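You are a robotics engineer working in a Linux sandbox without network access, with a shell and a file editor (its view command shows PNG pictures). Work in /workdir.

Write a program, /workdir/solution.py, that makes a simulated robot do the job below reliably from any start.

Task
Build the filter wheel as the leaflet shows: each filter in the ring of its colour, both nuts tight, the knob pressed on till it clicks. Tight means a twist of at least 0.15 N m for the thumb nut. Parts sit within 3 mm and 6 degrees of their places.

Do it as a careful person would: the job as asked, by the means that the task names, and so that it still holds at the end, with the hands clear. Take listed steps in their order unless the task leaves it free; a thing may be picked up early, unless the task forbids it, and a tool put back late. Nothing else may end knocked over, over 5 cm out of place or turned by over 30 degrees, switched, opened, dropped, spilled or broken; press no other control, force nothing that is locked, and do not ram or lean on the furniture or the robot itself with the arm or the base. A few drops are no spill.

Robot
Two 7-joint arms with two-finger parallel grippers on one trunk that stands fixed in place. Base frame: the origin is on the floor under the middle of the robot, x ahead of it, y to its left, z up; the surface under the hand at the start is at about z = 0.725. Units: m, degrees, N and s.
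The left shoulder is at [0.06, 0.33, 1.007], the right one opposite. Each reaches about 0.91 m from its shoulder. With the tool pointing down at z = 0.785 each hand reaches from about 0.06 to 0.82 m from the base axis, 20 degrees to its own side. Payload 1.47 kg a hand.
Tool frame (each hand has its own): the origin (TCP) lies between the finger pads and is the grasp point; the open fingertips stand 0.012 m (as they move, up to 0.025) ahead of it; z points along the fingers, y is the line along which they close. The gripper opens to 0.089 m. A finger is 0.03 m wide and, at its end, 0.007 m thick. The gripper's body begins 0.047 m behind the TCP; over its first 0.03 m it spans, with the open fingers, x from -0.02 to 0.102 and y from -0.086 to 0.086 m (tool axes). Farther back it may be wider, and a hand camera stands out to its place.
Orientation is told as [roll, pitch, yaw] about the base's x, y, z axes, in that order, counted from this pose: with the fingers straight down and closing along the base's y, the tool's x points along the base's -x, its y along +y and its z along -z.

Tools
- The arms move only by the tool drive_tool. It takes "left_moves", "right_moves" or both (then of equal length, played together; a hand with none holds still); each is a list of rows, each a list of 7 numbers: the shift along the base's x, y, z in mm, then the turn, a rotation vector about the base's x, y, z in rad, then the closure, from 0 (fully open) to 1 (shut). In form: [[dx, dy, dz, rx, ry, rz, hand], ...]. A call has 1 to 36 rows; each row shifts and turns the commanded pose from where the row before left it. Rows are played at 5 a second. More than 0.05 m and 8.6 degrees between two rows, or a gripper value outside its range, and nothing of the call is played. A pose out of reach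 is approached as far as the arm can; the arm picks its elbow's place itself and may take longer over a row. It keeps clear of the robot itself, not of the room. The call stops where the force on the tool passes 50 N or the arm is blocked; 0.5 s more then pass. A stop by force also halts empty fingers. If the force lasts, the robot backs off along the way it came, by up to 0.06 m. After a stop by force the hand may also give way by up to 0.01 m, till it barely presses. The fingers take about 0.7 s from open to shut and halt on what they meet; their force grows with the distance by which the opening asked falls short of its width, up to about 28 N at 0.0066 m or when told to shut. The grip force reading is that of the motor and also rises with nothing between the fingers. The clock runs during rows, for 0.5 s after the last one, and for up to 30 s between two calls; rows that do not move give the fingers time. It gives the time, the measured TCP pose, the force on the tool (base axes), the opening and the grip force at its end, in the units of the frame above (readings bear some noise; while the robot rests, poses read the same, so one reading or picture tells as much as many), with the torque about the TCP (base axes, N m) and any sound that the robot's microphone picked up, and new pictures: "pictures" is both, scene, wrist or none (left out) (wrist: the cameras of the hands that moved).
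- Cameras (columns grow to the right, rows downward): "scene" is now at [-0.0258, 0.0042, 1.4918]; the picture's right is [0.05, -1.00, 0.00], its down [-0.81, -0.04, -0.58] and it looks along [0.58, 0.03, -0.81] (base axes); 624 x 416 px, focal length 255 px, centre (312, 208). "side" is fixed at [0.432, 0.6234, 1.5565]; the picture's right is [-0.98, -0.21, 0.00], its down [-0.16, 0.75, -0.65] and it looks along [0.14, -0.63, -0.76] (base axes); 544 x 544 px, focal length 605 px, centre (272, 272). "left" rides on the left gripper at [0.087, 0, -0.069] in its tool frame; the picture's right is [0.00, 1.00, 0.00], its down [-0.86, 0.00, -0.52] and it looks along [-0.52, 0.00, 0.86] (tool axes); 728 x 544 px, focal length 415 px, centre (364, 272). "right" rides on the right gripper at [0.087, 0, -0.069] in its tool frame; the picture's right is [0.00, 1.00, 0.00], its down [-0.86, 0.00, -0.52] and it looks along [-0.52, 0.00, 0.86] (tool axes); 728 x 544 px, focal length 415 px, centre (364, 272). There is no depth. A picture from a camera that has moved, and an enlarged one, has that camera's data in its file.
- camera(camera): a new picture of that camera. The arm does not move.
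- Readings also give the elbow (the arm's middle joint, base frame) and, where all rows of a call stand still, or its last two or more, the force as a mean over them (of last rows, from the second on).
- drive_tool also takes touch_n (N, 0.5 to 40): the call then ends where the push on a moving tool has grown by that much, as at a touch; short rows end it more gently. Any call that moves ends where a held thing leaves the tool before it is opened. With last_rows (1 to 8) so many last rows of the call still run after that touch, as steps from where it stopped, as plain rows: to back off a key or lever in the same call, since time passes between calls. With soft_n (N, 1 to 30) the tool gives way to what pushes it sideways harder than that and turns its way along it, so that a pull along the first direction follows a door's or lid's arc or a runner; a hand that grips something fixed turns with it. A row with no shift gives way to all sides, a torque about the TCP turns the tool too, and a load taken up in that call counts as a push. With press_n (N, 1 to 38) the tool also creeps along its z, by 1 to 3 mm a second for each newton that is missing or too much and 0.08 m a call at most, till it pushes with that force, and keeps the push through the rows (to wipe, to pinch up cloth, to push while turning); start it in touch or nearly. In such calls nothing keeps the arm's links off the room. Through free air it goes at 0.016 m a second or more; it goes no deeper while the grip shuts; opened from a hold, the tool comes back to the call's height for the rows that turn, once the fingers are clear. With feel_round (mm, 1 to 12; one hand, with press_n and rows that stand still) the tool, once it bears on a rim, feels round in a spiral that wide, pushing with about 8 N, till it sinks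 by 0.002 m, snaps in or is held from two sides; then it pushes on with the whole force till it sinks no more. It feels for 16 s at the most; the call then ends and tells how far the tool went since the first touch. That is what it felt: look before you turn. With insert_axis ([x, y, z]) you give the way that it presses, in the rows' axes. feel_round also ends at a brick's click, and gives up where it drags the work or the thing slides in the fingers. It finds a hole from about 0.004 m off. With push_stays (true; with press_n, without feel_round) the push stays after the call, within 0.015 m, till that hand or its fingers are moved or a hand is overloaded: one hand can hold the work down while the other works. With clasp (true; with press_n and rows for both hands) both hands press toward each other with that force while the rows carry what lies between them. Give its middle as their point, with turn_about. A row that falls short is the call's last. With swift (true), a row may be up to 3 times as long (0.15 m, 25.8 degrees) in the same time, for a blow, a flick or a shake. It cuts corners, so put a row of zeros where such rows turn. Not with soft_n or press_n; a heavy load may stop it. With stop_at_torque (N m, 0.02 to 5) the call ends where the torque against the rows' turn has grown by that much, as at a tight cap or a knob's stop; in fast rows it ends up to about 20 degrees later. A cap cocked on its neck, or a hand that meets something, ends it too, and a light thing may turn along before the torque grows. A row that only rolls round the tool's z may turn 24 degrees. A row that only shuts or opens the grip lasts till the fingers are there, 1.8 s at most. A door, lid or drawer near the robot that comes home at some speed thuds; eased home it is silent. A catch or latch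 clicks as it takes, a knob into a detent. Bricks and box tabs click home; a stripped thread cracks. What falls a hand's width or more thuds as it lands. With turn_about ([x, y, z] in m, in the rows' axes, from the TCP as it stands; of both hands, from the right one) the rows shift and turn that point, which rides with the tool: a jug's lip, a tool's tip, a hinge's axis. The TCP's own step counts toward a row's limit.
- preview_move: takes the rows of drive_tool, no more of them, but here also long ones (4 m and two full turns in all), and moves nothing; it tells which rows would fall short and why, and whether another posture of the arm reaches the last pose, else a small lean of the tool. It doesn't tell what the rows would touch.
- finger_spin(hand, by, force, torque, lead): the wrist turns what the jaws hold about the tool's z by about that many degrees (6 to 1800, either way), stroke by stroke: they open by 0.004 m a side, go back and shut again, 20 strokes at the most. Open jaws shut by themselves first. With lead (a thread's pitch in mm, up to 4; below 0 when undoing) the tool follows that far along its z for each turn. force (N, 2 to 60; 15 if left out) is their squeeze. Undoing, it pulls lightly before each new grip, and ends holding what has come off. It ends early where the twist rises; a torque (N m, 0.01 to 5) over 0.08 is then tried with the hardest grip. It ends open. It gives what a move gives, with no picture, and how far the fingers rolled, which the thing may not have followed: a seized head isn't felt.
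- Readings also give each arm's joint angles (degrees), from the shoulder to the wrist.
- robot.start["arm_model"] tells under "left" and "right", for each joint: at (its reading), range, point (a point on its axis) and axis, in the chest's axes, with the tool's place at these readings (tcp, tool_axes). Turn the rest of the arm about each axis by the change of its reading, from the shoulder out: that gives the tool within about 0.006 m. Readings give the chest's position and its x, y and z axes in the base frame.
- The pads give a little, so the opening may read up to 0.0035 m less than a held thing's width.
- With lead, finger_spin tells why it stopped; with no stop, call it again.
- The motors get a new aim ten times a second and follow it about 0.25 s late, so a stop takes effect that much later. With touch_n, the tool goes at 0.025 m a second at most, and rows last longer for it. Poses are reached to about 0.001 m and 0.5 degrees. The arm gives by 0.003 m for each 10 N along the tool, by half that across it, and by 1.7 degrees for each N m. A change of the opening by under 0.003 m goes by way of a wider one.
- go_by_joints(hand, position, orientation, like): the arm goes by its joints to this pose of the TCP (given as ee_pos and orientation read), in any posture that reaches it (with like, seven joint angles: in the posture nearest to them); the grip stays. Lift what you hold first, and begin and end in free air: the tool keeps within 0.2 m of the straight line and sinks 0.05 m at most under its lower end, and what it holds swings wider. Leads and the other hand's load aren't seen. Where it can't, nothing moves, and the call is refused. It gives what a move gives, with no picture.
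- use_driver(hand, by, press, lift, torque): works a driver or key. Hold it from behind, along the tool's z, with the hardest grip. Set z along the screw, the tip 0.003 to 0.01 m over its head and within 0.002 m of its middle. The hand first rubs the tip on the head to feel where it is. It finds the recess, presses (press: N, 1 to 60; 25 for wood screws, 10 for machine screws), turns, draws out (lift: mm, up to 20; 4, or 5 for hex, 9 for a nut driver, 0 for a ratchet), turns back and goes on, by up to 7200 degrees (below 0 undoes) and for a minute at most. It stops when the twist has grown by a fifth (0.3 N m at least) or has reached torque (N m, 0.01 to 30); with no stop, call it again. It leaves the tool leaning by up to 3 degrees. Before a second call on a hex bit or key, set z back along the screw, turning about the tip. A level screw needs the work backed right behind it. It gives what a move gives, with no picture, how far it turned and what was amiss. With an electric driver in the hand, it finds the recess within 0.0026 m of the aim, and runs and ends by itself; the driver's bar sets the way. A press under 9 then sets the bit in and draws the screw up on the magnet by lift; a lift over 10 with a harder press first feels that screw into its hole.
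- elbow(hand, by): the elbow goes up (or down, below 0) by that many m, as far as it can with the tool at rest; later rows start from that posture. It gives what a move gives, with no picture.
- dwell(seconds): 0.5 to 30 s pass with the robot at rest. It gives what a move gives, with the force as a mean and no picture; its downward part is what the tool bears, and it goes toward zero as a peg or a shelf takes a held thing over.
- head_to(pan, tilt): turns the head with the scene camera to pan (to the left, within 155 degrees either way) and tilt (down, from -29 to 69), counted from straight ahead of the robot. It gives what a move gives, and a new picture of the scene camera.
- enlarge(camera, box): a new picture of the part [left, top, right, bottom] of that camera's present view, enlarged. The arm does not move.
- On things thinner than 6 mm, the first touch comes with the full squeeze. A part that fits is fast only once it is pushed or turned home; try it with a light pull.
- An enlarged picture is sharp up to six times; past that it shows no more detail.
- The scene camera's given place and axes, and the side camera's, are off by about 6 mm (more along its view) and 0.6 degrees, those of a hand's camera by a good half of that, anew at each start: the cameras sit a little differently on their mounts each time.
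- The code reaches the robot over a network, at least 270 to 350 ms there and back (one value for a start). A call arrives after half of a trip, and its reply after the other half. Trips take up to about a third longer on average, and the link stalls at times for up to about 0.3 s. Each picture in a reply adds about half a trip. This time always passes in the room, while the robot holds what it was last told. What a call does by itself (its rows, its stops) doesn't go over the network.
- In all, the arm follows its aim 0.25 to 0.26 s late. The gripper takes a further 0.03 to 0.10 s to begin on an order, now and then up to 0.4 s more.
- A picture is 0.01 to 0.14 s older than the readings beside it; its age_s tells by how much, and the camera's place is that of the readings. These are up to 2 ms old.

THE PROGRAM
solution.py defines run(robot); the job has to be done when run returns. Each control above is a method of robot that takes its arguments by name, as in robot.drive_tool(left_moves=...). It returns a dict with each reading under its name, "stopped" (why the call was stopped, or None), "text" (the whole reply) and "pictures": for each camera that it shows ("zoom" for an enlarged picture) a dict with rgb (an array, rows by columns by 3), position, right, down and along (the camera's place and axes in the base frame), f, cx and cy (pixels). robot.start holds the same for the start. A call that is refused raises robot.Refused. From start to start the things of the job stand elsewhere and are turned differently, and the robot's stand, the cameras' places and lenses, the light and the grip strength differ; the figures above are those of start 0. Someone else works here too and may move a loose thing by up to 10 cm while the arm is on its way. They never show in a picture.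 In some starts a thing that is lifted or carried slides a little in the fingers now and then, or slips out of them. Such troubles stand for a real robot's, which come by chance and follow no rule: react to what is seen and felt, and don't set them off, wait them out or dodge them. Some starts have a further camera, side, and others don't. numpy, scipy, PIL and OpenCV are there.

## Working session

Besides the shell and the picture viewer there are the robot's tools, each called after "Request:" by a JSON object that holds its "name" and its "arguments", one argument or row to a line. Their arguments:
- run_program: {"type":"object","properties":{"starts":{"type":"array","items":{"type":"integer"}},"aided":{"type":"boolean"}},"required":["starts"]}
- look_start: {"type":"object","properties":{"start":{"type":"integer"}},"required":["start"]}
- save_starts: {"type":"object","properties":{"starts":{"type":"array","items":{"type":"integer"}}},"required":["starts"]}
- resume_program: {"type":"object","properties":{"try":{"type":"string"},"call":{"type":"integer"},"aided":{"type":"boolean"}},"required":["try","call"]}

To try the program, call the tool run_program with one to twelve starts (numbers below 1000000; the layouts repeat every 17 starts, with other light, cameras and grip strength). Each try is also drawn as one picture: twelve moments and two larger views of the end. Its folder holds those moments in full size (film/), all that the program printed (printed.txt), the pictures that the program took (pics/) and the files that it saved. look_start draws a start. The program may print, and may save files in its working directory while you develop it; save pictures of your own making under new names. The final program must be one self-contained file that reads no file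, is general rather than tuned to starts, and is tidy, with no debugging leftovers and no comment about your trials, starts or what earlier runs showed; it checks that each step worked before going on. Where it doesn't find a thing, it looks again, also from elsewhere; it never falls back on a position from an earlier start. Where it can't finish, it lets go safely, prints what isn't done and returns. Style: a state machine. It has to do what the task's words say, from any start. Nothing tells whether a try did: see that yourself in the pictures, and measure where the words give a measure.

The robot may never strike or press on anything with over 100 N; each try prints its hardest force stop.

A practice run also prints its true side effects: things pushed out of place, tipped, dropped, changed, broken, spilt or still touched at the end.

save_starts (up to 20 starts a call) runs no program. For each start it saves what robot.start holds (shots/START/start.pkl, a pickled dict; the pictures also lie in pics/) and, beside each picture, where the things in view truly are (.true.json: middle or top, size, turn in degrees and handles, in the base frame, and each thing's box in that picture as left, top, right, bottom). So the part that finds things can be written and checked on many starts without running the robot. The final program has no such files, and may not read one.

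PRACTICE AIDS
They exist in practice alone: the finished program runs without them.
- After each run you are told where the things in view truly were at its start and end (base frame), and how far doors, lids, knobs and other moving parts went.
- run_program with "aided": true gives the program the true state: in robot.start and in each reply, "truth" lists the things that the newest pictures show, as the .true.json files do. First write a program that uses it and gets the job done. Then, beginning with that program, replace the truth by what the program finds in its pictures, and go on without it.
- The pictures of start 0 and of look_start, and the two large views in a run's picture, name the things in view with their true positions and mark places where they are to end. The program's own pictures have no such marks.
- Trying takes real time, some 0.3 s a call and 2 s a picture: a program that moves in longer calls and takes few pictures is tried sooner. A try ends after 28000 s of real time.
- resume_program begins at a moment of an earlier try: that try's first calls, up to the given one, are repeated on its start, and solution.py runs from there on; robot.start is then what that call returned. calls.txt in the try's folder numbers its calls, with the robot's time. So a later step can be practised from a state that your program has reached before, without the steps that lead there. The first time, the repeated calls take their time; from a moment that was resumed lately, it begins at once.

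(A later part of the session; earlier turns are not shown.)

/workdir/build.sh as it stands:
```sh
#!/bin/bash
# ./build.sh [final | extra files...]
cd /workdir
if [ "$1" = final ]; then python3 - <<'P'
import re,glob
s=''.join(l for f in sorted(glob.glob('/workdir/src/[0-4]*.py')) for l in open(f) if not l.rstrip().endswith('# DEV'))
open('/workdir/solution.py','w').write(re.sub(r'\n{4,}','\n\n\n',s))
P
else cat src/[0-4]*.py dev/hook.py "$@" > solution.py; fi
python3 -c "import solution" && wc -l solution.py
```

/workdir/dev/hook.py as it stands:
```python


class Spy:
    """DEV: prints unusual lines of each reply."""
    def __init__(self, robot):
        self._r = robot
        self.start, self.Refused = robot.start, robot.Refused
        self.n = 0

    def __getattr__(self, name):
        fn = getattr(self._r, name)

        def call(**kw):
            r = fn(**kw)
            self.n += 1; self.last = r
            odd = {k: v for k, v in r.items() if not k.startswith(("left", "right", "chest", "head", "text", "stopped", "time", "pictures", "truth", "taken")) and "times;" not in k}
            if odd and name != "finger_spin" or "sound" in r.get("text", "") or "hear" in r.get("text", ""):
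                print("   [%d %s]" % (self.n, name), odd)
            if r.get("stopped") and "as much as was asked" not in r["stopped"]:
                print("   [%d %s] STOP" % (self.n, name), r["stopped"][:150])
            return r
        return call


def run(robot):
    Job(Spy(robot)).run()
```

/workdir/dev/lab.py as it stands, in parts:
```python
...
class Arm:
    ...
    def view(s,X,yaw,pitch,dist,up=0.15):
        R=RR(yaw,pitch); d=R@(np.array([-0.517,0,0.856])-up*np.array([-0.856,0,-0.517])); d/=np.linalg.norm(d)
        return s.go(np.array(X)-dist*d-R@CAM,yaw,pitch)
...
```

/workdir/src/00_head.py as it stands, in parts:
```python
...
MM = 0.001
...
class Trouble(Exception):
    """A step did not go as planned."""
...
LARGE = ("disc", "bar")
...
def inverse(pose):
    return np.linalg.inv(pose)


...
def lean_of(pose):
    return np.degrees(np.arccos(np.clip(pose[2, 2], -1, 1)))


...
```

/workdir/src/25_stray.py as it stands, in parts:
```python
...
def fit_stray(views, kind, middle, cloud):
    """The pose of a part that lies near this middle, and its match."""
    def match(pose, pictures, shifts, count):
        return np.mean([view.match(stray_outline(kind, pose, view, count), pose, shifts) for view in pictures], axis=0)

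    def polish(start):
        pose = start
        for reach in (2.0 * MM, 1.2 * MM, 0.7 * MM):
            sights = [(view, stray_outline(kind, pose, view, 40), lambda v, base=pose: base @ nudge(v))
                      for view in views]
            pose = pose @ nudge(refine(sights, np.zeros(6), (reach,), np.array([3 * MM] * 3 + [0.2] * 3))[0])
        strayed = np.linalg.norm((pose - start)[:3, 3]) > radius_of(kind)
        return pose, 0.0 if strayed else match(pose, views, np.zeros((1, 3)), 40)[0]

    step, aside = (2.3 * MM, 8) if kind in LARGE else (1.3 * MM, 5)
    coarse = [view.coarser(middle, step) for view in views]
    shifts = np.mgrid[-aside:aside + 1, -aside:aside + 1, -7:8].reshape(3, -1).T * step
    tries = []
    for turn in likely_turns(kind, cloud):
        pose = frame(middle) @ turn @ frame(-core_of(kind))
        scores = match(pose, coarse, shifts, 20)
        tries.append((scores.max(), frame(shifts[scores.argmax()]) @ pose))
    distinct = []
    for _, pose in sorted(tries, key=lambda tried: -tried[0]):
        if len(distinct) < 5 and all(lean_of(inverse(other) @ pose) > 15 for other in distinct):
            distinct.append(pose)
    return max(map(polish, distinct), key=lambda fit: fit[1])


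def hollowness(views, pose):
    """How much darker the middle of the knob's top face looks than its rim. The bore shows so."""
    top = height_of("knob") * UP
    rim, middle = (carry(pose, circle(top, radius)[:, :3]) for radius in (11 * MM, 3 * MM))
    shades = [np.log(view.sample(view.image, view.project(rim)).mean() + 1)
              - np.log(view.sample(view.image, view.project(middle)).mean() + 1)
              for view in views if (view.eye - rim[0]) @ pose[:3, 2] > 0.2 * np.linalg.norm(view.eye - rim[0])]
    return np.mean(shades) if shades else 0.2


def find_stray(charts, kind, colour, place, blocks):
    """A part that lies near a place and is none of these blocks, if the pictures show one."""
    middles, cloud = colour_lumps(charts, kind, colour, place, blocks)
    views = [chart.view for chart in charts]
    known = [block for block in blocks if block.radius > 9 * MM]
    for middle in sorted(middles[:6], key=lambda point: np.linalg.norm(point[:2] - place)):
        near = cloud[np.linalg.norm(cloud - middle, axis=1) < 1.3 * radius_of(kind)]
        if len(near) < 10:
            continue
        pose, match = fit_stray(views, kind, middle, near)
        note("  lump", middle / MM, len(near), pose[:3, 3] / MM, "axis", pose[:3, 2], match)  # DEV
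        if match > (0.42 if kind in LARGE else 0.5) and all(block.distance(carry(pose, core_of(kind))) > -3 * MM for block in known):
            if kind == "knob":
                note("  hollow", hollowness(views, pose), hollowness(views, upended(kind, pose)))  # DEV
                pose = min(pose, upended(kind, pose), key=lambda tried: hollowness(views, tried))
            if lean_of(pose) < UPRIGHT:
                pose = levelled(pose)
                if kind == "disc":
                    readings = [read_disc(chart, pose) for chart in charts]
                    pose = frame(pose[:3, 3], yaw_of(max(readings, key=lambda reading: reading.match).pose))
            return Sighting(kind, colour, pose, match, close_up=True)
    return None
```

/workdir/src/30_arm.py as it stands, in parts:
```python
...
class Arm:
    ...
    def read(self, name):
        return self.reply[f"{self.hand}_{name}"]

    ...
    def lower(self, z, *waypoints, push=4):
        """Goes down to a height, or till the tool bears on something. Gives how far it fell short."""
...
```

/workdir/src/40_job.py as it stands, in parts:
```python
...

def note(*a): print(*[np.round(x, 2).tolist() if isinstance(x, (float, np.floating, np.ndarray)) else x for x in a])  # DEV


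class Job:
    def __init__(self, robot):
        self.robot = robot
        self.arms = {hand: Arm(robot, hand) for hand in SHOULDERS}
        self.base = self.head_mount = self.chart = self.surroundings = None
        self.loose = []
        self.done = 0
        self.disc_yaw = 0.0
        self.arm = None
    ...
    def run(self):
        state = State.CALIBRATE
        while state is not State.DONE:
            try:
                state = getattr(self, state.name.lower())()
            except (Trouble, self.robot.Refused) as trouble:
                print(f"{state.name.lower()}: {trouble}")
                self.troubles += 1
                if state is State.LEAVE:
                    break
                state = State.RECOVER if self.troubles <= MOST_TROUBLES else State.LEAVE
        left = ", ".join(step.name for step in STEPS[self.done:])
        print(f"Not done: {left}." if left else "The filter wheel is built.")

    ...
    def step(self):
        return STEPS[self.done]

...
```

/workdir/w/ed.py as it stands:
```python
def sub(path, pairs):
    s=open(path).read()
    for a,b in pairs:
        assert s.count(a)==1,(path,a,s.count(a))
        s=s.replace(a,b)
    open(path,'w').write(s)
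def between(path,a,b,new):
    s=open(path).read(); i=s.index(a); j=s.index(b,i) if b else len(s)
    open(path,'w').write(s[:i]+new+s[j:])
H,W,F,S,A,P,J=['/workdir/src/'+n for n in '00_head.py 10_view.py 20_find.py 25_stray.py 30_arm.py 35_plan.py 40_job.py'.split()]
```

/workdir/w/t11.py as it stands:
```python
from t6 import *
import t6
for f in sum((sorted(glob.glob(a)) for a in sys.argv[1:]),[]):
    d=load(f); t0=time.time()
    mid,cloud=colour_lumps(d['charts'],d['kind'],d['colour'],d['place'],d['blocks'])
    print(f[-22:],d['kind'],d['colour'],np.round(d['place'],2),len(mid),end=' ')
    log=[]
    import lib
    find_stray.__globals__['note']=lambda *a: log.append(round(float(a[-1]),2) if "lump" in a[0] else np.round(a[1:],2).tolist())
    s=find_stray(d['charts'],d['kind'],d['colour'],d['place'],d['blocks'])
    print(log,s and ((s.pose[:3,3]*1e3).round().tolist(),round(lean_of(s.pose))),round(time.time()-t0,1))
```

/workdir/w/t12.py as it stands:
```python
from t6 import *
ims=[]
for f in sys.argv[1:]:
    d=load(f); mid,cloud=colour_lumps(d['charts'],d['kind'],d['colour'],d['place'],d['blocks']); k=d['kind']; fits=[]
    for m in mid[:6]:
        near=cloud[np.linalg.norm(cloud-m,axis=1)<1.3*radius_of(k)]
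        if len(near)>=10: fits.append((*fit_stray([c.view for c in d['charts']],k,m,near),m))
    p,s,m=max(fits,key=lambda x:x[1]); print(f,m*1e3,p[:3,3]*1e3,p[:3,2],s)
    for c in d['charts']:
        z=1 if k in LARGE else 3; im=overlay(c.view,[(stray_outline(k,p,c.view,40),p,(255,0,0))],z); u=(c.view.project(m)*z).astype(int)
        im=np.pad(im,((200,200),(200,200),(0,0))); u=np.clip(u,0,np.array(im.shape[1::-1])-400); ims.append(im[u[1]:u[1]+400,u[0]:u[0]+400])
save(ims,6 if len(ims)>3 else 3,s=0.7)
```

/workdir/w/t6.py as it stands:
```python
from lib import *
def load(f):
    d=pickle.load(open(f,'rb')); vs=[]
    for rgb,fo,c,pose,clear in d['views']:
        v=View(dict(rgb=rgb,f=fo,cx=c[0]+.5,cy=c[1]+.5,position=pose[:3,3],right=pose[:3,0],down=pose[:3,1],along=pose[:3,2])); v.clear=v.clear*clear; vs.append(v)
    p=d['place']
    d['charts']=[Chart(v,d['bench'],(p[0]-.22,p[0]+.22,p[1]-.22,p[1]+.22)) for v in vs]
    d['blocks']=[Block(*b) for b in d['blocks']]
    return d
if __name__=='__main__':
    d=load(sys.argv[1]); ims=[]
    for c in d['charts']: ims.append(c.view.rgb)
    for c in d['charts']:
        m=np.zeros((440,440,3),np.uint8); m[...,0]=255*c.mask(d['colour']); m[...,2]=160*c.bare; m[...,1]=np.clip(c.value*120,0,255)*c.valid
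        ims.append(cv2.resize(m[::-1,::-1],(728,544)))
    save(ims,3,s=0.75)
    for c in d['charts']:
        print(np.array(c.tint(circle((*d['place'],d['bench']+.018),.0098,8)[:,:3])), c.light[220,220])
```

```bash
cd /workdir; cat > w/e1.py <<'E'
exec(open('/workdir/w/ed.py').read())
sub(S,[("if shades else 0.2","if shades else 0.35"),
("        for reach in (2.0 * MM, 1.2 * MM, 0.7 * MM):\n","        for reach in (2 * step, 1.4 * step, 1.2 * MM, 0.7 * MM):\n"),
("    step, aside = (2.3 * MM, 8) if kind in LARGE else (1.3 * MM, 5)\n","    step, aside, apart = (2.3 * MM, 8, 2) if kind in LARGE else (1.3 * MM, 5, 15)\n"),
("len(distinct) < 5 and all(lean_of(inverse(other) @ pose) > 15 for","len(distinct) < 6 and all(lean_of(inverse(other) @ pose) > apart for")])
E
python3 w/e1.py; cd w; python3 t11.py '../runs/020_start7/insp0[1347].pkl' '../runs/020_start5/insp0[12].pkl' '../runs/021_start9/insp18.pkl' '../runs/020_start7/insp1[159].pkl' | cut -c10-; python3 t12.py ../runs/020_start7/insp01.pkl ../runs/020_start5/insp01.pkl
```

```text
t7/insp01.pkl disc black [0.48 0.14] 1 [0.63] ([477.0, 145.0, 740.0], 14) 14.5
t7/insp03.pkl disc black [0.52 0.09] 1 [0.71] ([477.0, 145.0, 740.0], 14) 17.8
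t7/insp04.pkl disc black [0.48 0.15] 1 [0.73] ([444.0, 188.0, 725.0], 0) 18.2
t7/insp07.pkl filter orange [0.57 0.09] 2 [0.63] ([554.0, 99.0, 775.0], 148) 10.7
t5/insp01.pkl disc black [0.61 0.12] 1 [0.71] ([614.0, 123.0, 731.0], 6) 19.2
t5/insp02.pkl disc black [0.39 0.09] 1 [0.76] ([393.0, 90.0, 725.0], 0) 17.0
t9/insp18.pkl bar blue [0.53 0.1 ] 1 [0.78] ([517.0, 88.0, 763.0], 25) 28.0
t7/insp11.pkl filter red [0.57 0.1 ] 1 [0.67] ([555.0, 97.0, 757.0], 41) 11.0
t7/insp15.pkl filter yellow [ 0.55 -0.11] 1 [0.64] ([544.0, -104.0, 734.0], 70) 10.7
t7/insp19.pkl nut yellow [ 0.55 -0.11] 1 [0.55] ([548.0, -111.0, 738.0], 90) 13.1
../runs/020_start7/insp01.pkl [465.3  145.   735.43] [476.88 145.07 740.1 ] [-0.06  0.24  0.97] 0.6347231
../runs/020_start5/insp01.pkl [623.3  121.3  738.05] [613.95 123.06 730.93] [-0.    0.1   0.99] 0.707187
```

View /workdir/w/m.png

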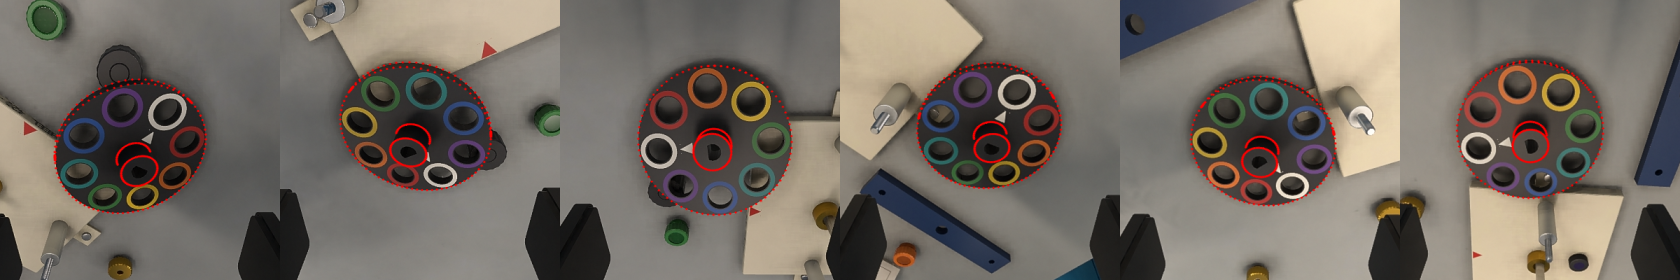

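```bash
cd /workdir; ls runs/018_start1; cat > w/e1.py <<'E'
exec(open('/workdir/w/ed.py').read())
sub(S,[("if match > (0.42 if kind in LARGE else 0.5) and","if match > 0.5 and")])
between(J,"def note(*a)","class Job:",'''def note(*a): print(*[np.round(np.asarray(x, float), 2).tolist() if isinstance(x, (float, np.floating, np.ndarray)) else x for x in a], file=open("log.txt", "a"))  # DEV


''')
sub(J,[('''                print(f"{state.name.lower()}: {trouble}")
''','''                print(f"{state.name.lower()}: {trouble}")
                note(f"TROUBLE {state.name.lower()}: {trouble}")  # DEV
''')])
E
python3 w/e1.py; sed -i 's/print("   \[%d %s\]/note("   [%d %s]/' dev/hook.py
cat > dev/dump.py <<'E'


import pickle


class DumpJob(Job):
    dumps = 0

    def dump(self, charts, place, blocks):
        self.dumps += 1
        if self.dumps < 25:
            pickle.dump(dict(views=[(c.view.rgb, c.view.focal, c.view.centre, c.view.pose, c.view.clear > 0.5) for c in charts], place=place, bench=self.bench,
                         blocks=[(b.pose, b.radius, b.top, b.half) for b in blocks], kind=self.step.kind, colour=self.step.colour), open(f"insp{self.dumps:02d}.pkl", "wb"))
        note("  inspect", self.dumps, self.arm.hand, np.array(place))

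    def inspect(self, place):
        if self.dumps > 45:
            self.troubles = 99
            raise Trouble("DEV: too many inspections")
        return Job.inspect(self, place)


def run(robot):
    DumpJob(Spy(robot)).run()
E
./build.sh dev/dump.py
```

```text
calls.txt
film
film.png
pics
printed.txt
solution.py
1805 solution.py
```

Request:
{"name": "run_program", "arguments": {
  "starts": [2,5,6,8,9,10,11,12]
}}

```text
start 2: the program ran to its end; ended at 888 s after 325 calls; force stops 0; side effects: none; picture: runs/022_start2/film.png
truly, at the start (base frame, m): spacer bush middle [0.454, -0.013, 0.731], turned 2.0 degrees; filter disc middle [0.524, 0.204, 0.738], turned 18.0 degrees; purple filter middle [0.689, -0.168, 0.734], turned -88.0 degrees; blue filter middle [0.611, -0.283, 0.734], turned 43.0 degrees; teal filter middle [0.698, -0.329, 0.734], turned -4.0 degrees; green filter middle [0.368, -0.27, 0.734], turned 16.0 degrees; yellow filter middle [0.433, -0.24, 0.734], turned 95.0 degrees; orange filter middle [0.519, -0.343, 0.734], turned 73.0 degrees; red filter middle [0.493, -0.218, 0.734], turned 163.0 degrees; white filter middle [0.579, -0.356, 0.734], turned -23.0 degrees; bridge bar middle [0.665, 0.177, 0.73], turned -97.0 degrees; thumb nut middle [0.415, -0.096, 0.733], turned -28.0 degrees; thumb nut middle [0.336, -0.047, 0.733], turned 94.0 degrees; wheel knob middle [0.703, -0.053, 0.735], turned -172.0 degrees; clamp washer middle [0.505, -0.475, 0.729], turned -90.0 degrees
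truly, at the end (base frame, m): spacer bush middle [0.584, -0.03, 0.743], turned -56.0 degrees; filter disc middle [0.585, -0.03, 0.762], turned -90.0 degrees; purple filter middle [0.553, -0.061, 0.759], turned -154.0 degrees; blue filter middle [0.584, -0.074, 0.759], turned 125.0 degrees; teal filter middle [0.616, -0.062, 0.759], turned 35.0 degrees; green filter middle [0.629, -0.03, 0.759], turned 82.0 degrees; yellow filter middle [0.616, 0.002, 0.759], turned 35.0 degrees; orange filter middle [0.585, 0.016, 0.759], turned 169.0 degrees; red filter middle [0.552, 0.002, 0.759], turned -172.0 degrees; white filter middle [0.54, -0.03, 0.759], turned -78.0 degrees; bridge bar middle [0.586, -0.029, 0.784], turned -90.0 degrees; thumb nut middle [0.585, 0.046, 0.797], turned -41.0 degrees; thumb nut middle [0.585, -0.106, 0.797], turned 53.0 degrees; wheel knob middle [0.585, -0.03, 0.799], turned -136.0 degrees; clamp washer middle [0.505, -0.475, 0.729], turned -90.0 degrees; rotor middle [0.54, -0.59, 0.738], turned -70.0 degrees
insert: the filter disc does not go into its seat
The filter wheel is built.

start 5: the program ran to its end; ended at 900 s after 331 calls; force stops 0; side effects: none; picture: runs/022_start5/film.png
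truly, at the start (base frame, m): spacer bush middle [0.577, 0.095, 0.731], turned 132.0 degrees; filter disc middle [0.601, 0.211, 0.738], turned -70.0 degrees; purple filter middle [0.725, -0.399, 0.734], turned 107.0 degrees; blue filter middle [0.383, -0.334, 0.734], turned -6.0 degrees; teal filter middle [0.63, -0.353, 0.734], turned -90.0 degrees; green filter middle [0.719, -0.166, 0.734], turned 1.0 degrees; yellow filter middle [0.547, -0.31, 0.734], turned -52.0 degrees; orange filter middle [0.795, 0.166, 0.734], turned 162.0 degrees; red filter middle [0.64, -0.296, 0.734], turned 61.0 degrees; white filter middle [0.808, -0.295, 0.734], turned 69.0 degrees; bridge bar middle [0.735, 0.17, 0.73], turned -90.0 degrees; thumb nut middle [0.456, 0.19, 0.733], turned -117.0 degrees; thumb nut middle [0.5, 0.031, 0.733], turned -161.0 degrees; wheel knob middle [0.523, -0.141, 0.735], turned 48.0 degrees
truly, at the end (base frame, m): spacer bush middle [0.635, -0.03, 0.743], turned 84.0 degrees; filter disc middle [0.635, -0.029, 0.762], turned -90.0 degrees; purple filter middle [0.603, -0.061, 0.759], turned 122.0 degrees; blue filter middle [0.634, -0.074, 0.759], turned 82.0 degrees; teal filter middle [0.666, -0.061, 0.759], turned -85.0 degrees; green filter middle [0.679, -0.03, 0.759], turned -66.0 degrees; yellow filter middle [0.667, 0.003, 0.759], turned -97.0 degrees; orange filter middle [0.635, 0.015, 0.759], turned 63.0 degrees; red filter middle [0.603, 0.003, 0.759], turned 101.0 degrees; white filter middle [0.59, -0.029, 0.759], turned 109.0 degrees; bridge bar middle [0.635, -0.031, 0.784], turned -90.0 degrees; thumb nut middle [0.635, -0.106, 0.797], turned -165.0 degrees; thumb nut middle [0.635, 0.046, 0.797], turned 162.0 degrees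; wheel knob middle [0.635, -0.03, 0.799], turned 43.0 degrees; clamp washer middle [0.555, -0.475, 0.729], turned -90.0 degrees
The filter wheel is built.

start 6: the program ran to its end; ended at 1228 s after 464 calls; force stops 0; side effects: none; picture: runs/022_start6/film.png
truly, at the start (base frame, m): spacer bush middle [0.535, -0.057, 0.731], turned -62.0 degrees; filter disc middle [0.605, 0.274, 0.738], turned -62.0 degrees; purple filter middle [0.461, -0.033, 0.734], turned 65.0 degrees; blue filter middle [0.47, 0.018, 0.734], turned -58.0 degrees; teal filter middle [0.712, -0.172, 0.734], turned -145.0 degrees; green filter middle [0.584, -0.219, 0.734], turned 156.0 degrees; yellow filter middle [0.567, 0.15, 0.734], turned 60.0 degrees; orange filter middle [0.779, -0.11, 0.734], turned -114.0 degrees; red filter middle [0.708, -0.122, 0.734], turned -2.0 degrees; white filter middle [0.48, -0.112, 0.734], turned 97.0 degrees; bridge bar middle [0.769, 0.236, 0.73], turned -103.0 degrees; thumb nut middle [0.766, 0.03, 0.733], turned -124.0 degrees; thumb nut middle [0.502, 0.13, 0.733], turned -176.0 degrees; wheel knob middle [0.759, -0.027, 0.735], turned 9.0 degrees; clamp washer middle [0.555, -0.425, 0.729], turned -90.0 degrees; rotor thumb nut middle [0.63, -0.42, 0.733], turned 90.0 degrees
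truly, at the end (base frame, m): spacer bush middle [0.636, 0.02, 0.743], turned -123.0 degrees; filter disc middle [0.635, 0.02, 0.762], turned -90.0 degrees; purple filter middle [0.604, -0.012, 0.759], turned 14.0 degrees; blue filter middle [0.635, -0.025, 0.759], turned -34.0 degrees; teal filter middle [0.667, -0.012, 0.759], turned -168.0 degrees; green filter middle [0.68, 0.02, 0.759], turned 162.0 degrees; yellow filter middle [0.667, 0.051, 0.759], turned 104.0 degrees; orange filter middle [0.635, 0.065, 0.759], turned -149.0 degrees; red filter middle [0.603, 0.052, 0.759], turned -10.0 degrees; white filter middle [0.59, 0.02, 0.759], turned 85.0 degrees; bridge bar middle [0.635, 0.021, 0.784], turned 90.0 degrees; thumb nut middle [0.635, -0.056, 0.797], turned -137.0 degrees; thumb nut middle [0.635, 0.096, 0.797], turned 158.0 degrees; wheel knob middle [0.635, 0.02, 0.799], turned -7.0 degrees; clamp washer middle [0.555, -0.425, 0.729], turned -90.0 degrees
insert: the filter disc does not go into its seat
grip: the fingers did not get the filter disc
insert: the right arm was stopped: stopped in row 8 (right hand): the held thing left the tool; the commanded pose is now the measured one
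press: the knob does not click
The filter wheel is built.

start 8: the program ran to its end; ended at 952 s after 346 calls; force stops 0; side effects: none; picture: runs/022_start8/film.png
truly, at the start (base frame, m): spacer bush middle [0.543, -0.009, 0.731], turned 160.0 degrees; filter disc middle [0.473, 0.433, 0.738], turned 117.0 degrees; purple filter middle [0.459, -0.06, 0.734], turned 131.0 degrees; blue filter middle [0.554, -0.055, 0.734], turned 167.0 degrees; teal filter middle [0.712, 0.116, 0.734], turned -102.0 degrees; green filter middle [0.48, 0.135, 0.734], turned -174.0 degrees; yellow filter middle [0.668, -0.03, 0.734], turned -38.0 degrees; orange filter middle [0.447, 0.086, 0.734], turned -82.0 degrees; red filter middle [0.663, 0.025, 0.734], turned -132.0 degrees; white filter middle [0.393, -0.147, 0.734], turned -103.0 degrees; bridge bar middle [0.728, 0.403, 0.73], turned -80.0 degrees; thumb nut middle [0.612, 0.424, 0.733], turned 96.0 degrees; thumb nut middle [0.614, 0.009, 0.733], turned -102.0 degrees; wheel knob middle [0.443, 0.26, 0.735], turned 176.0 degrees; clamp washer middle [0.505, -0.275, 0.729], turned -90.0 degrees; rotor thumb nut middle [0.58, -0.27, 0.733], turned 90.0 degrees
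truly, at the end (base frame, m): spacer bush middle [0.585, 0.17, 0.743], turned 83.0 degrees; filter disc middle [0.585, 0.17, 0.762], turned -90.0 degrees; purple filter middle [0.554, 0.138, 0.759], turned 166.0 degrees; blue filter middle [0.585, 0.125, 0.759], turned 135.0 degrees; teal filter middle [0.617, 0.139, 0.759], turned 79.0 degrees; green filter middle [0.63, 0.17, 0.759], turned -172.0 degrees; yellow filter middle [0.617, 0.201, 0.759], turned -42.0 degrees; orange filter middle [0.585, 0.215, 0.759], turned -146.0 degrees; red filter middle [0.553, 0.201, 0.759], turned -122.0 degrees; white filter middle [0.541, 0.17, 0.759], turned -105.0 degrees; bridge bar middle [0.584, 0.17, 0.784], turned -90.0 degrees; thumb nut middle [0.585, 0.246, 0.797], turned 26.0 degrees; thumb nut middle [0.585, 0.094, 0.797], turned -116.0 degrees; wheel knob middle [0.585, 0.17, 0.799], turned 166.0 degrees; rotor middle [0.54, -0.39, 0.738], turned -70.0 degrees
insert: the left arm was stopped: stopped in row 9 (left hand): the held thing left the tool; the commanded pose is now the measured one
approach: the blue filter is not where it was
The filter wheel is built.

start 9: the program ran to its end; ended at 1076 s after 361 calls; force stops 0; side effects: none; picture: runs/022_start9/film.png
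truly, at the start (base frame, m): spacer bush middle [0.589, 0.307, 0.731], turned -27.0 degrees; filter disc middle [0.469, 0.409, 0.738], turned 65.0 degrees; purple filter middle [0.418, -0.032, 0.734], turned -3.0 degrees; blue filter middle [0.605, 0.009, 0.734], turned 162.0 degrees; teal filter middle [0.522, -0.082, 0.734], turned 95.0 degrees; green filter middle [0.52, -0.183, 0.734], turned -91.0 degrees; yellow filter middle [0.6, -0.1, 0.734], turned -38.0 degrees; orange filter middle [0.462, 0.239, 0.734], turned 99.0 degrees; red filter middle [0.452, 0.015, 0.734], turned -143.0 degrees; white filter middle [0.744, -0.056, 0.734], turned -6.0 degrees; bridge bar middle [0.705, 0.269, 0.73], turned 94.0 degrees; thumb nut middle [0.643, 0.357, 0.733], turned -49.0 degrees; thumb nut middle [0.417, 0.184, 0.733], turned 88.0 degrees; wheel knob middle [0.389, 0.121, 0.735], turned 13.0 degrees; clamp washer middle [0.505, -0.275, 0.729], turned -90.0 degrees; rotor thumb nut middle [0.58, -0.27, 0.733], turned 90.0 degrees
truly, at the end (base frame, m): spacer bush middle [0.585, 0.17, 0.743], turned -155.0 degrees; filter disc middle [0.585, 0.171, 0.762], turned -90.0 degrees; purple filter middle [0.553, 0.138, 0.759], turned 72.0 degrees; blue filter middle [0.585, 0.126, 0.759], turned 108.0 degrees; teal filter middle [0.617, 0.139, 0.759], turned 19.0 degrees; green filter middle [0.629, 0.171, 0.759], turned -15.0 degrees; yellow filter middle [0.617, 0.203, 0.759], turned -35.0 degrees; orange filter middle [0.585, 0.216, 0.759], turned 15.0 degrees; red filter middle [0.553, 0.202, 0.759], turned -62.0 degrees; white filter middle [0.54, 0.17, 0.759], turned 99.0 degrees; bridge bar middle [0.585, 0.171, 0.784], turned 90.0 degrees; thumb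 nut middle [0.585, 0.246, 0.797], turned -115.0 degrees; thumb nut middle [0.585, 0.094, 0.797], turned 54.0 degrees; wheel knob middle [0.585, 0.17, 0.799], turned 12.0 degrees; rotor middle [0.54, -0.39, 0.738], turned -70.0 degrees; centrifuge base middle [0.58, -0.59, 0.802], turned -90.0 degrees
approach: the filter disc is not where it was
verify: the blue filter does not seem to sit in its place
insert: the left arm was stopped: stopped in row 12 (left hand): the held thing left the tool; the commanded pose is now the measured one
The filter wheel is built.

start 10: the program ran to its end; ended at 832 s after 296 calls; force stops 0; side effects: none; picture: runs/022_start10/film.png
truly, at the start (base frame, m): spacer bush middle [0.482, -0.118, 0.731], turned 109.0 degrees; filter disc middle [0.633, 0.271, 0.738], turned 28.0 degrees; purple filter middle [0.761, -0.119, 0.734], turned 134.0 degrees; blue filter middle [0.607, -0.289, 0.734], turned -2.0 degrees; teal filter middle [0.572, -0.111, 0.734], turned 120.0 degrees; green filter middle [0.616, -0.357, 0.734], turned -32.0 degrees; yellow filter middle [0.688, 0.144, 0.734], turned -55.0 degrees; orange filter middle [0.5, -0.243, 0.734], turned 158.0 degrees; red filter middle [0.768, -0.292, 0.734], turned 18.0 degrees; white filter middle [0.401, -0.141, 0.734], turned 121.0 degrees; bridge bar middle [0.416, 0.156, 0.73], turned -131.0 degrees; thumb nut middle [0.696, -0.109, 0.733], turned -145.0 degrees; thumb nut middle [0.764, 0.196, 0.733], turned 0.0 degrees; wheel knob middle [0.561, 0.148, 0.735], turned -78.0 degrees; clamp washer middle [0.555, -0.425, 0.729], turned -90.0 degrees
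truly, at the end (base frame, m): spacer bush middle [0.636, 0.02, 0.743], turned 101.0 degrees; filter disc middle [0.635, 0.02, 0.762], turned -89.0 degrees; purple filter middle [0.604, -0.012, 0.759], turned 68.0 degrees; blue filter middle [0.636, -0.024, 0.759], turned 78.0 degrees; teal filter middle [0.667, -0.011, 0.759], turned 92.0 degrees; green filter middle [0.68, 0.021, 0.759], turned 58.0 degrees; yellow filter middle [0.667, 0.053, 0.759], turned -10.0 degrees; orange filter middle [0.635, 0.065, 0.759], turned -127.0 degrees; red filter middle [0.602, 0.052, 0.759], turned 60.0 degrees; white filter middle [0.59, 0.019, 0.759], turned 120.0 degrees; bridge bar middle [0.635, 0.02, 0.784], turned -90.0 degrees; thumb nut middle [0.635, -0.056, 0.797], turned 130.0 degrees; thumb nut middle [0.635, 0.096, 0.797], turned -92.0 degrees; wheel knob middle [0.635, 0.02, 0.799], turned -43.0 degrees; clamp washer middle [0.555, -0.425, 0.729], turned -90.0 degrees
The filter wheel is built.

start 11: the program ran to its end; ended at 929 s after 321 calls; force stops 0; side effects: none; picture: runs/022_start11/film.png
truly, at the start (base frame, m): spacer bush middle [0.486, -0.025, 0.731], turned -153.0 degrees; filter disc middle [0.46, 0.334, 0.738], turned 120.0 degrees; purple filter middle [0.422, -0.243, 0.734], turned -156.0 degrees; blue filter middle [0.429, -0.11, 0.734], turned -25.0 degrees; teal filter middle [0.514, -0.26, 0.734], turned 162.0 degrees; green filter middle [0.613, -0.13, 0.734], turned 101.0 degrees; yellow filter middle [0.595, -0.076, 0.734], turned -35.0 degrees; orange filter middle [0.389, -0.042, 0.734], turned 50.0 degrees; red filter middle [0.644, -0.309, 0.734], turned 170.0 degrees; white filter middle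 [0.513, -0.11, 0.734], turned 81.0 degrees; bridge bar middle [0.712, 0.29, 0.73], turned -98.0 degrees; thumb nut middle [0.697, 0.118, 0.733], turned 126.0 degrees; thumb nut middle [0.468, 0.157, 0.733], turned 82.0 degrees; wheel knob middle [0.696, 0.008, 0.735], turned 69.0 degrees; clamp washer middle [0.505, -0.375, 0.729], turned -90.0 degrees; rotor thumb nut middle [0.58, -0.37, 0.733], turned 90.0 degrees
truly, at the end (base frame, m): spacer bush middle [0.585, 0.071, 0.743], turned -165.0 degrees; filter disc middle [0.585, 0.07, 0.762], turned -90.0 degrees; purple filter middle [0.553, 0.038, 0.759], turned -177.0 degrees; blue filter middle [0.585, 0.026, 0.759], turned -63.0 degrees; teal filter middle [0.616, 0.039, 0.759], turned -153.0 degrees; green filter middle [0.63, 0.071, 0.759], turned 35.0 degrees; yellow filter middle [0.617, 0.102, 0.759], turned 17.0 degrees; orange filter middle [0.585, 0.116, 0.759], turned 11.0 degrees; red filter middle [0.553, 0.102, 0.759], turned -126.0 degrees; white filter middle [0.539, 0.07, 0.759], turned 71.0 degrees; bridge bar middle [0.585, 0.07, 0.784], turned 90.0 degrees; thumb nut middle [0.585, -0.006, 0.797], turned 13.0 degrees; thumb nut middle [0.585, 0.146, 0.797], turned 32.0 degrees; wheel knob middle [0.585, 0.07, 0.799], turned -171.0 degrees; clamp washer middle [0.505, -0.375, 0.729], turned -90.0 degrees; rotor middle [0.54, -0.49, 0.738], turned -70.0 degrees
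approach: the spacer bush is not where it was
insert: the left arm was stopped: stopped in row 9 (left hand): the held thing left the tool; the commanded pose is now the measured one
The filter wheel is built.

start 12: the program ran to its end; ended at 866 s after 315 calls; force stops 0; side effects: none; picture: runs/022_start12/film.png
truly, at the start (base frame, m): spacer bush middle [0.523, -0.166, 0.731], turned -48.0 degrees; filter disc middle [0.407, 0.165, 0.738], turned -32.0 degrees; purple filter middle [0.552, -0.314, 0.734], turned -48.0 degrees; blue filter middle [0.694, 0.025, 0.734], turned 94.0 degrees; teal filter middle [0.476, -0.252, 0.734], turned -77.0 degrees; green filter middle [0.454, -0.014, 0.734], turned 166.0 degrees; yellow filter middle [0.417, -0.095, 0.734], turned 167.0 degrees; orange filter middle [0.688, -0.246, 0.734], turned 10.0 degrees; red filter middle [0.309, -0.082, 0.734], turned 116.0 degrees; white filter middle [0.619, -0.239, 0.734], turned 74.0 degrees; bridge bar middle [0.608, 0.224, 0.73], turned -90.0 degrees; thumb nut middle [0.553, -0.223, 0.733], turned -118.0 degrees; thumb nut middle [0.721, 0.191, 0.733], turned 145.0 degrees; wheel knob middle [0.696, -0.153, 0.735], turned 86.0 degrees; clamp washer middle [0.505, -0.475, 0.729], turned -90.0 degrees; rotor thumb nut middle [0.58, -0.47, 0.733], turned 90.0 degrees
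truly, at the end (base frame, m): spacer bush middle [0.585, -0.03, 0.743], turned -27.0 degrees; filter disc middle [0.585, -0.03, 0.762], turned -90.0 degrees; purple filter middle [0.554, -0.061, 0.759], turned -58.0 degrees; blue filter middle [0.585, -0.074, 0.759], turned 94.0 degrees; teal filter middle [0.617, -0.061, 0.759], turned -45.0 degrees; green filter middle [0.63, -0.03, 0.759], turned 141.0 degrees; yellow filter middle [0.617, 0.002, 0.759], turned 172.0 degrees; orange filter middle [0.585, 0.015, 0.759], turned 110.0 degrees; red filter middle [0.553, 0.002, 0.759], turned 117.0 degrees; white filter middle [0.54, -0.03, 0.759], turned 12.0 degrees; bridge bar middle [0.586, -0.029, 0.784], turned -90.0 degrees; thumb nut middle [0.585, 0.046, 0.797], turned -123.0 degrees; thumb nut middle [0.585, -0.106, 0.797], turned 67.0 degrees; wheel knob middle [0.585, -0.03, 0.799], turned -130.0 degrees; clamp washer middle [0.505, -0.475, 0.729], turned -90.0 degrees; rotor middle [0.54, -0.59, 0.738], turned -70.0 degrees
The filter wheel is built.
```

```bash
cd /workdir; grep -v "unfold\|lump" runs/022_start2/log.txt | sed -n '4,36p' | cut -c1-170; echo ----6; grep -v "unfold\|lump" runs/022_start6/log.txt | sed -n '9,50p' | cut -c1-170;  grep -v "unfold" runs/022_start6/log.txt | sed -n '/== knob/,$p' | cut -c1-170
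```

```text
survey: missing [] least 0.5
== spacer bush left 0.36 tilt 0.0  79.8
 seen [-0.96, -0.43] 0.83
 grip 24.5 [0.57, -0.07, 0.26] 0.64
 insert 0 slid [0.0, -0.01, 0.0] 0.49
   off [1.03, -0.61, 73.02] short -0.58 [1.9, 0.0, 0.6]
 verify [-0.37, 0.04] -0.0 0.61
== filter disc left 0.04 tilt 0.0  115.3
 seen [-0.06, 0.01] 0.73
 grip 27.2 [0.57, 0.02, 0.86] 0.63
 insert 0 slid [0.77, -2.83, -0.0] 0.61
   off [0.15, -2.37, 60.23] short 54.83 [-0.3, -0.7, 0.7]
 insert 1 slid [0.23, -2.97, -0.0] 0.61
   off [-1.31, 0.43, 56.77] short 56.97 [-0.3, 0.2, -0.8]
 insert 2 slid [0.22, -2.85, -0.0] 0.61
   off [-0.3, 0.57, 59.5] short 2.9 [0.4, -2.5, 0.0]
 insert 3 slid [0.47, -2.97, -0.0] 0.61
   off [1.0, -2.34, 56.46] short 2.66 [0.7, -1.9, -0.5]
TROUBLE insert: the filter disc does not go into its seat
RECOVER at [0.58, -0.03, 0.84] 27.1 [-0.5, -0.4, -0.8] 157.9
 staged 3.0 [0.14, -1.85, 3.0] [38.8, 15.4, 0.0, 136.2, -0.9, 28.3, -0.4]
survey: missing [] least 0.5
  inspect 1 left [0.4, 0.06]
  found [400.44, 57.79, 724.36] lean 0.0 0.72
== filter disc right 0.04 tilt 0.0  199.4
  MISS [1.7, 0.6, 4.5] [0.25, 0.5, 1.05] [-0.2, 0.2, -26.7] [-0.7, -51.1, -25.5, 138.0, -19.6, 90.4, 135.8] 308.49 111.42 []
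 grip 28.2 [0.28, 0.97, -0.88] 0.61
 insert 0 slid [-0.01, 0.02, 0.0] 0.6
   off [-1.28, 1.47, 62.18] short 0.38 [-1.3, 0.6, 2.3]
 verify [0.14, -0.01] -0.03 0.62
== blue filter right 0.37 tilt 0.0  248.6
 seen [-1.68, 0.05] 0.74
 grip 23.4 [-0.89, 0.7, -0.82] 0.62
----6
 grip 24.7 [0.6, 0.68, 1.0] 0.69
 insert 0 slid [0.07, 0.03, 0.0] 0.59
   off [-0.68, 0.92, 73.95] short -0.45 [-0.1, -0.6, -0.5]
 verify [0.79, 0.11] -0.0 0.6
== filter disc left 0.04 tilt 0.0  131.7
 seen [-0.09, 0.74] 0.73
 grip 28.1 [-0.04, 0.67, -0.07] 0.63
 insert 0 slid [2.99, -1.65, 0.01] 0.54
   off [2.35, -0.81, 60.84] short 42.64 [3.7, -2.2, -1.5]
 insert 1 slid [2.98, -1.45, -0.02] 0.49
   off [-0.41, -0.02, 56.68] short 39.88 [4.9, -2.7, -3.1]
 insert 2 slid [2.5, -1.16, 0.02] 0.45
   off [-0.31, 1.36, 58.81] short 42.31 [4.3, -2.2, -1.6]
 insert 3 slid [2.64, -1.27, -0.01] 0.45
   off [-0.61, 0.16, 55.92] short 4.42 [0.8, -0.1, 0.6]
TROUBLE insert: the filter disc does not go into its seat
RECOVER at [0.63, 0.02, 0.84] 28.1 [0.9, 0.3, 0.1] 181.9
 staged 4.95 [0.09, 1.08, 4.95] [31.3, 9.0, 3.9, 145.1, -1.3, 25.7, 1.1]
survey: missing [] least 0.49
  inspect 1 left [0.38, 0.1]
  found [380.55, 100.79, 724.68] lean 0.0 0.76
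== filter disc left 0.05 tilt 0.0  227.4
TROUBLE grip: the fingers did not get the filter disc
RECOVER at [0.38, 0.1, 0.76] 0.0 [-0.1, 0.6, 0.9] 258.1
survey: missing [] least 0.51
  inspect 2 left [0.38, 0.1]
  found [400.12, 150.85, 724.9] lean 0.0 0.71
== filter disc left 0.05 tilt 0.0  296.3
 grip 28.0 [-0.14, 0.54, -0.27] 0.62
 insert 0 slid [0.0, 0.01, 0.0] 0.62
   off [0.68, 1.53, 61.14] short 1.04 [1.7, 0.1, 0.4]
 verify [-0.55, -0.01] 0.72 0.67
== blue filter right 0.38 tilt 0.0  344.8
 seen [-1.96, -1.18] 0.69
 grip 23.6 [-2.01, -0.43, -1.74] 0.63
 insert 0 slid [0.15, 0.58, 0.0] 0.59
  disc [-0.39, -0.35] 0.75 0.28 0.69
   off [0.85, -0.73, 16.13] short -0.77 [0.5, -0.7, 0.1]
  disc [-0.22, -0.04] -0.2 0.74 0.73
 verify [-0.64, 0.09] -0.0 0.59
== green filter right 0.7 tilt 3.0  376.0
 seen [-1.71, -0.53] 0.7
== knob right 3.67 tilt 15.0 ('staged at', [0.49, 0.02, 0.724], 'lean', 0, 'hand', 15) 1071.6
 seen [0.7, 0.13] 0.65
 grip 31.4 [-1.26, -0.41, -0.79] 0.55
 staged 0.88 [0.15, -1.15, -0.62] [31.4, 28.0, 6.5, 124.5, -15.0, 13.1, 16.3]
== knob left 0.11 tilt 0.0  1095.0
 seen [-1.39, -0.51] 0.75
 grip 31.2 [-0.32, 0.67, 0.98] 0.53
 insert 0 slid [-4.16, 2.14, -0.01] 0.44
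   off [-4.7, 4.45, 21.03] short 10.63 [0.2, 0.3, 0.2]
 press 12 10.63 [0.2, 0.3, 0.2] 
 press 20 10.43 [-0.5, -0.3, 1.7] 
 press 30 -0.37 [0.7, 0.8, 26.2] 
TROUBLE press: the knob does not click
RECOVER at [0.65, 0.01, 0.81] 31.4 [-0.9, 0.2, 32.7] 1132.7
  MISS [-3.67, 5.32, -18.49] [0.49, 0.01, 0.77] [0.0, -1.0, 145.2] [35.3, 30.9, 1.1, 113.5, -0.9, 36.6, 2.2] 190.08 1.58 []
  MISS [-4.4, 2.5, -13.1] [0.49, 0.02, 1.0] [0.0, -2.0, 145.1] [34.1, 11.3, 2.6, 99.3, -0.4, 71.4, 1.9] 131.67 1.57 []
 staged -0.59 [-0.07, 0.72, -0.59] [37.4, 30.6, -0.7, 113.6, 0.0, 35.4, 1.8]
  MISS [-5.7, 2.9, 0.1] [0.25, 0.5, 1.05] [0.1, 0.0, -136.7] [-3.7, -51.9, -24.8, 139.4, -19.2, 89.7, 23.8] 308.49 1.76 []
survey: missing [] least 0.7
  inspect 4 left [0.49, 0.01]
  lump [509.18, -6.18, 737.66] 867 [509.5, -5.31, 724.63] axis [-0.01, 0.0, 1.0] 0.78
  hollow -0.0 0.35
  found [509.5, -5.31, 724.63] lean 0.0 0.78
== knob left 0.11 tilt 0.0  1185.8
 grip 31.7 [-1.13, 0.73, 0.0] 0.58
 insert 0 slid [-0.07, 0.05, -0.0] 0.53
   [457 drive_tool] {'heard': 'snap'}
   off [-0.71, 0.43, 20.65] short 0.85 [1.8, -2.3, 0.3]
 press 12 0.85 [1.8, -2.3, 0.3] snap
 press 20 0.85 [1.8, -2.3, 0.3] snap
 press 30 0.85 [1.8, -2.3, 0.3] snap
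 verify [-0.3, 0.11] 0.0 0.65
  MISS [-4.2, 0.2, 2.5] [0.25, 0.5, 1.05] [0.1, 0.0, -145.3] [6.5, -55.7, -29.4, 138.5, -23.9, 93.1, 22.2] 308.49 -6.96 []
```

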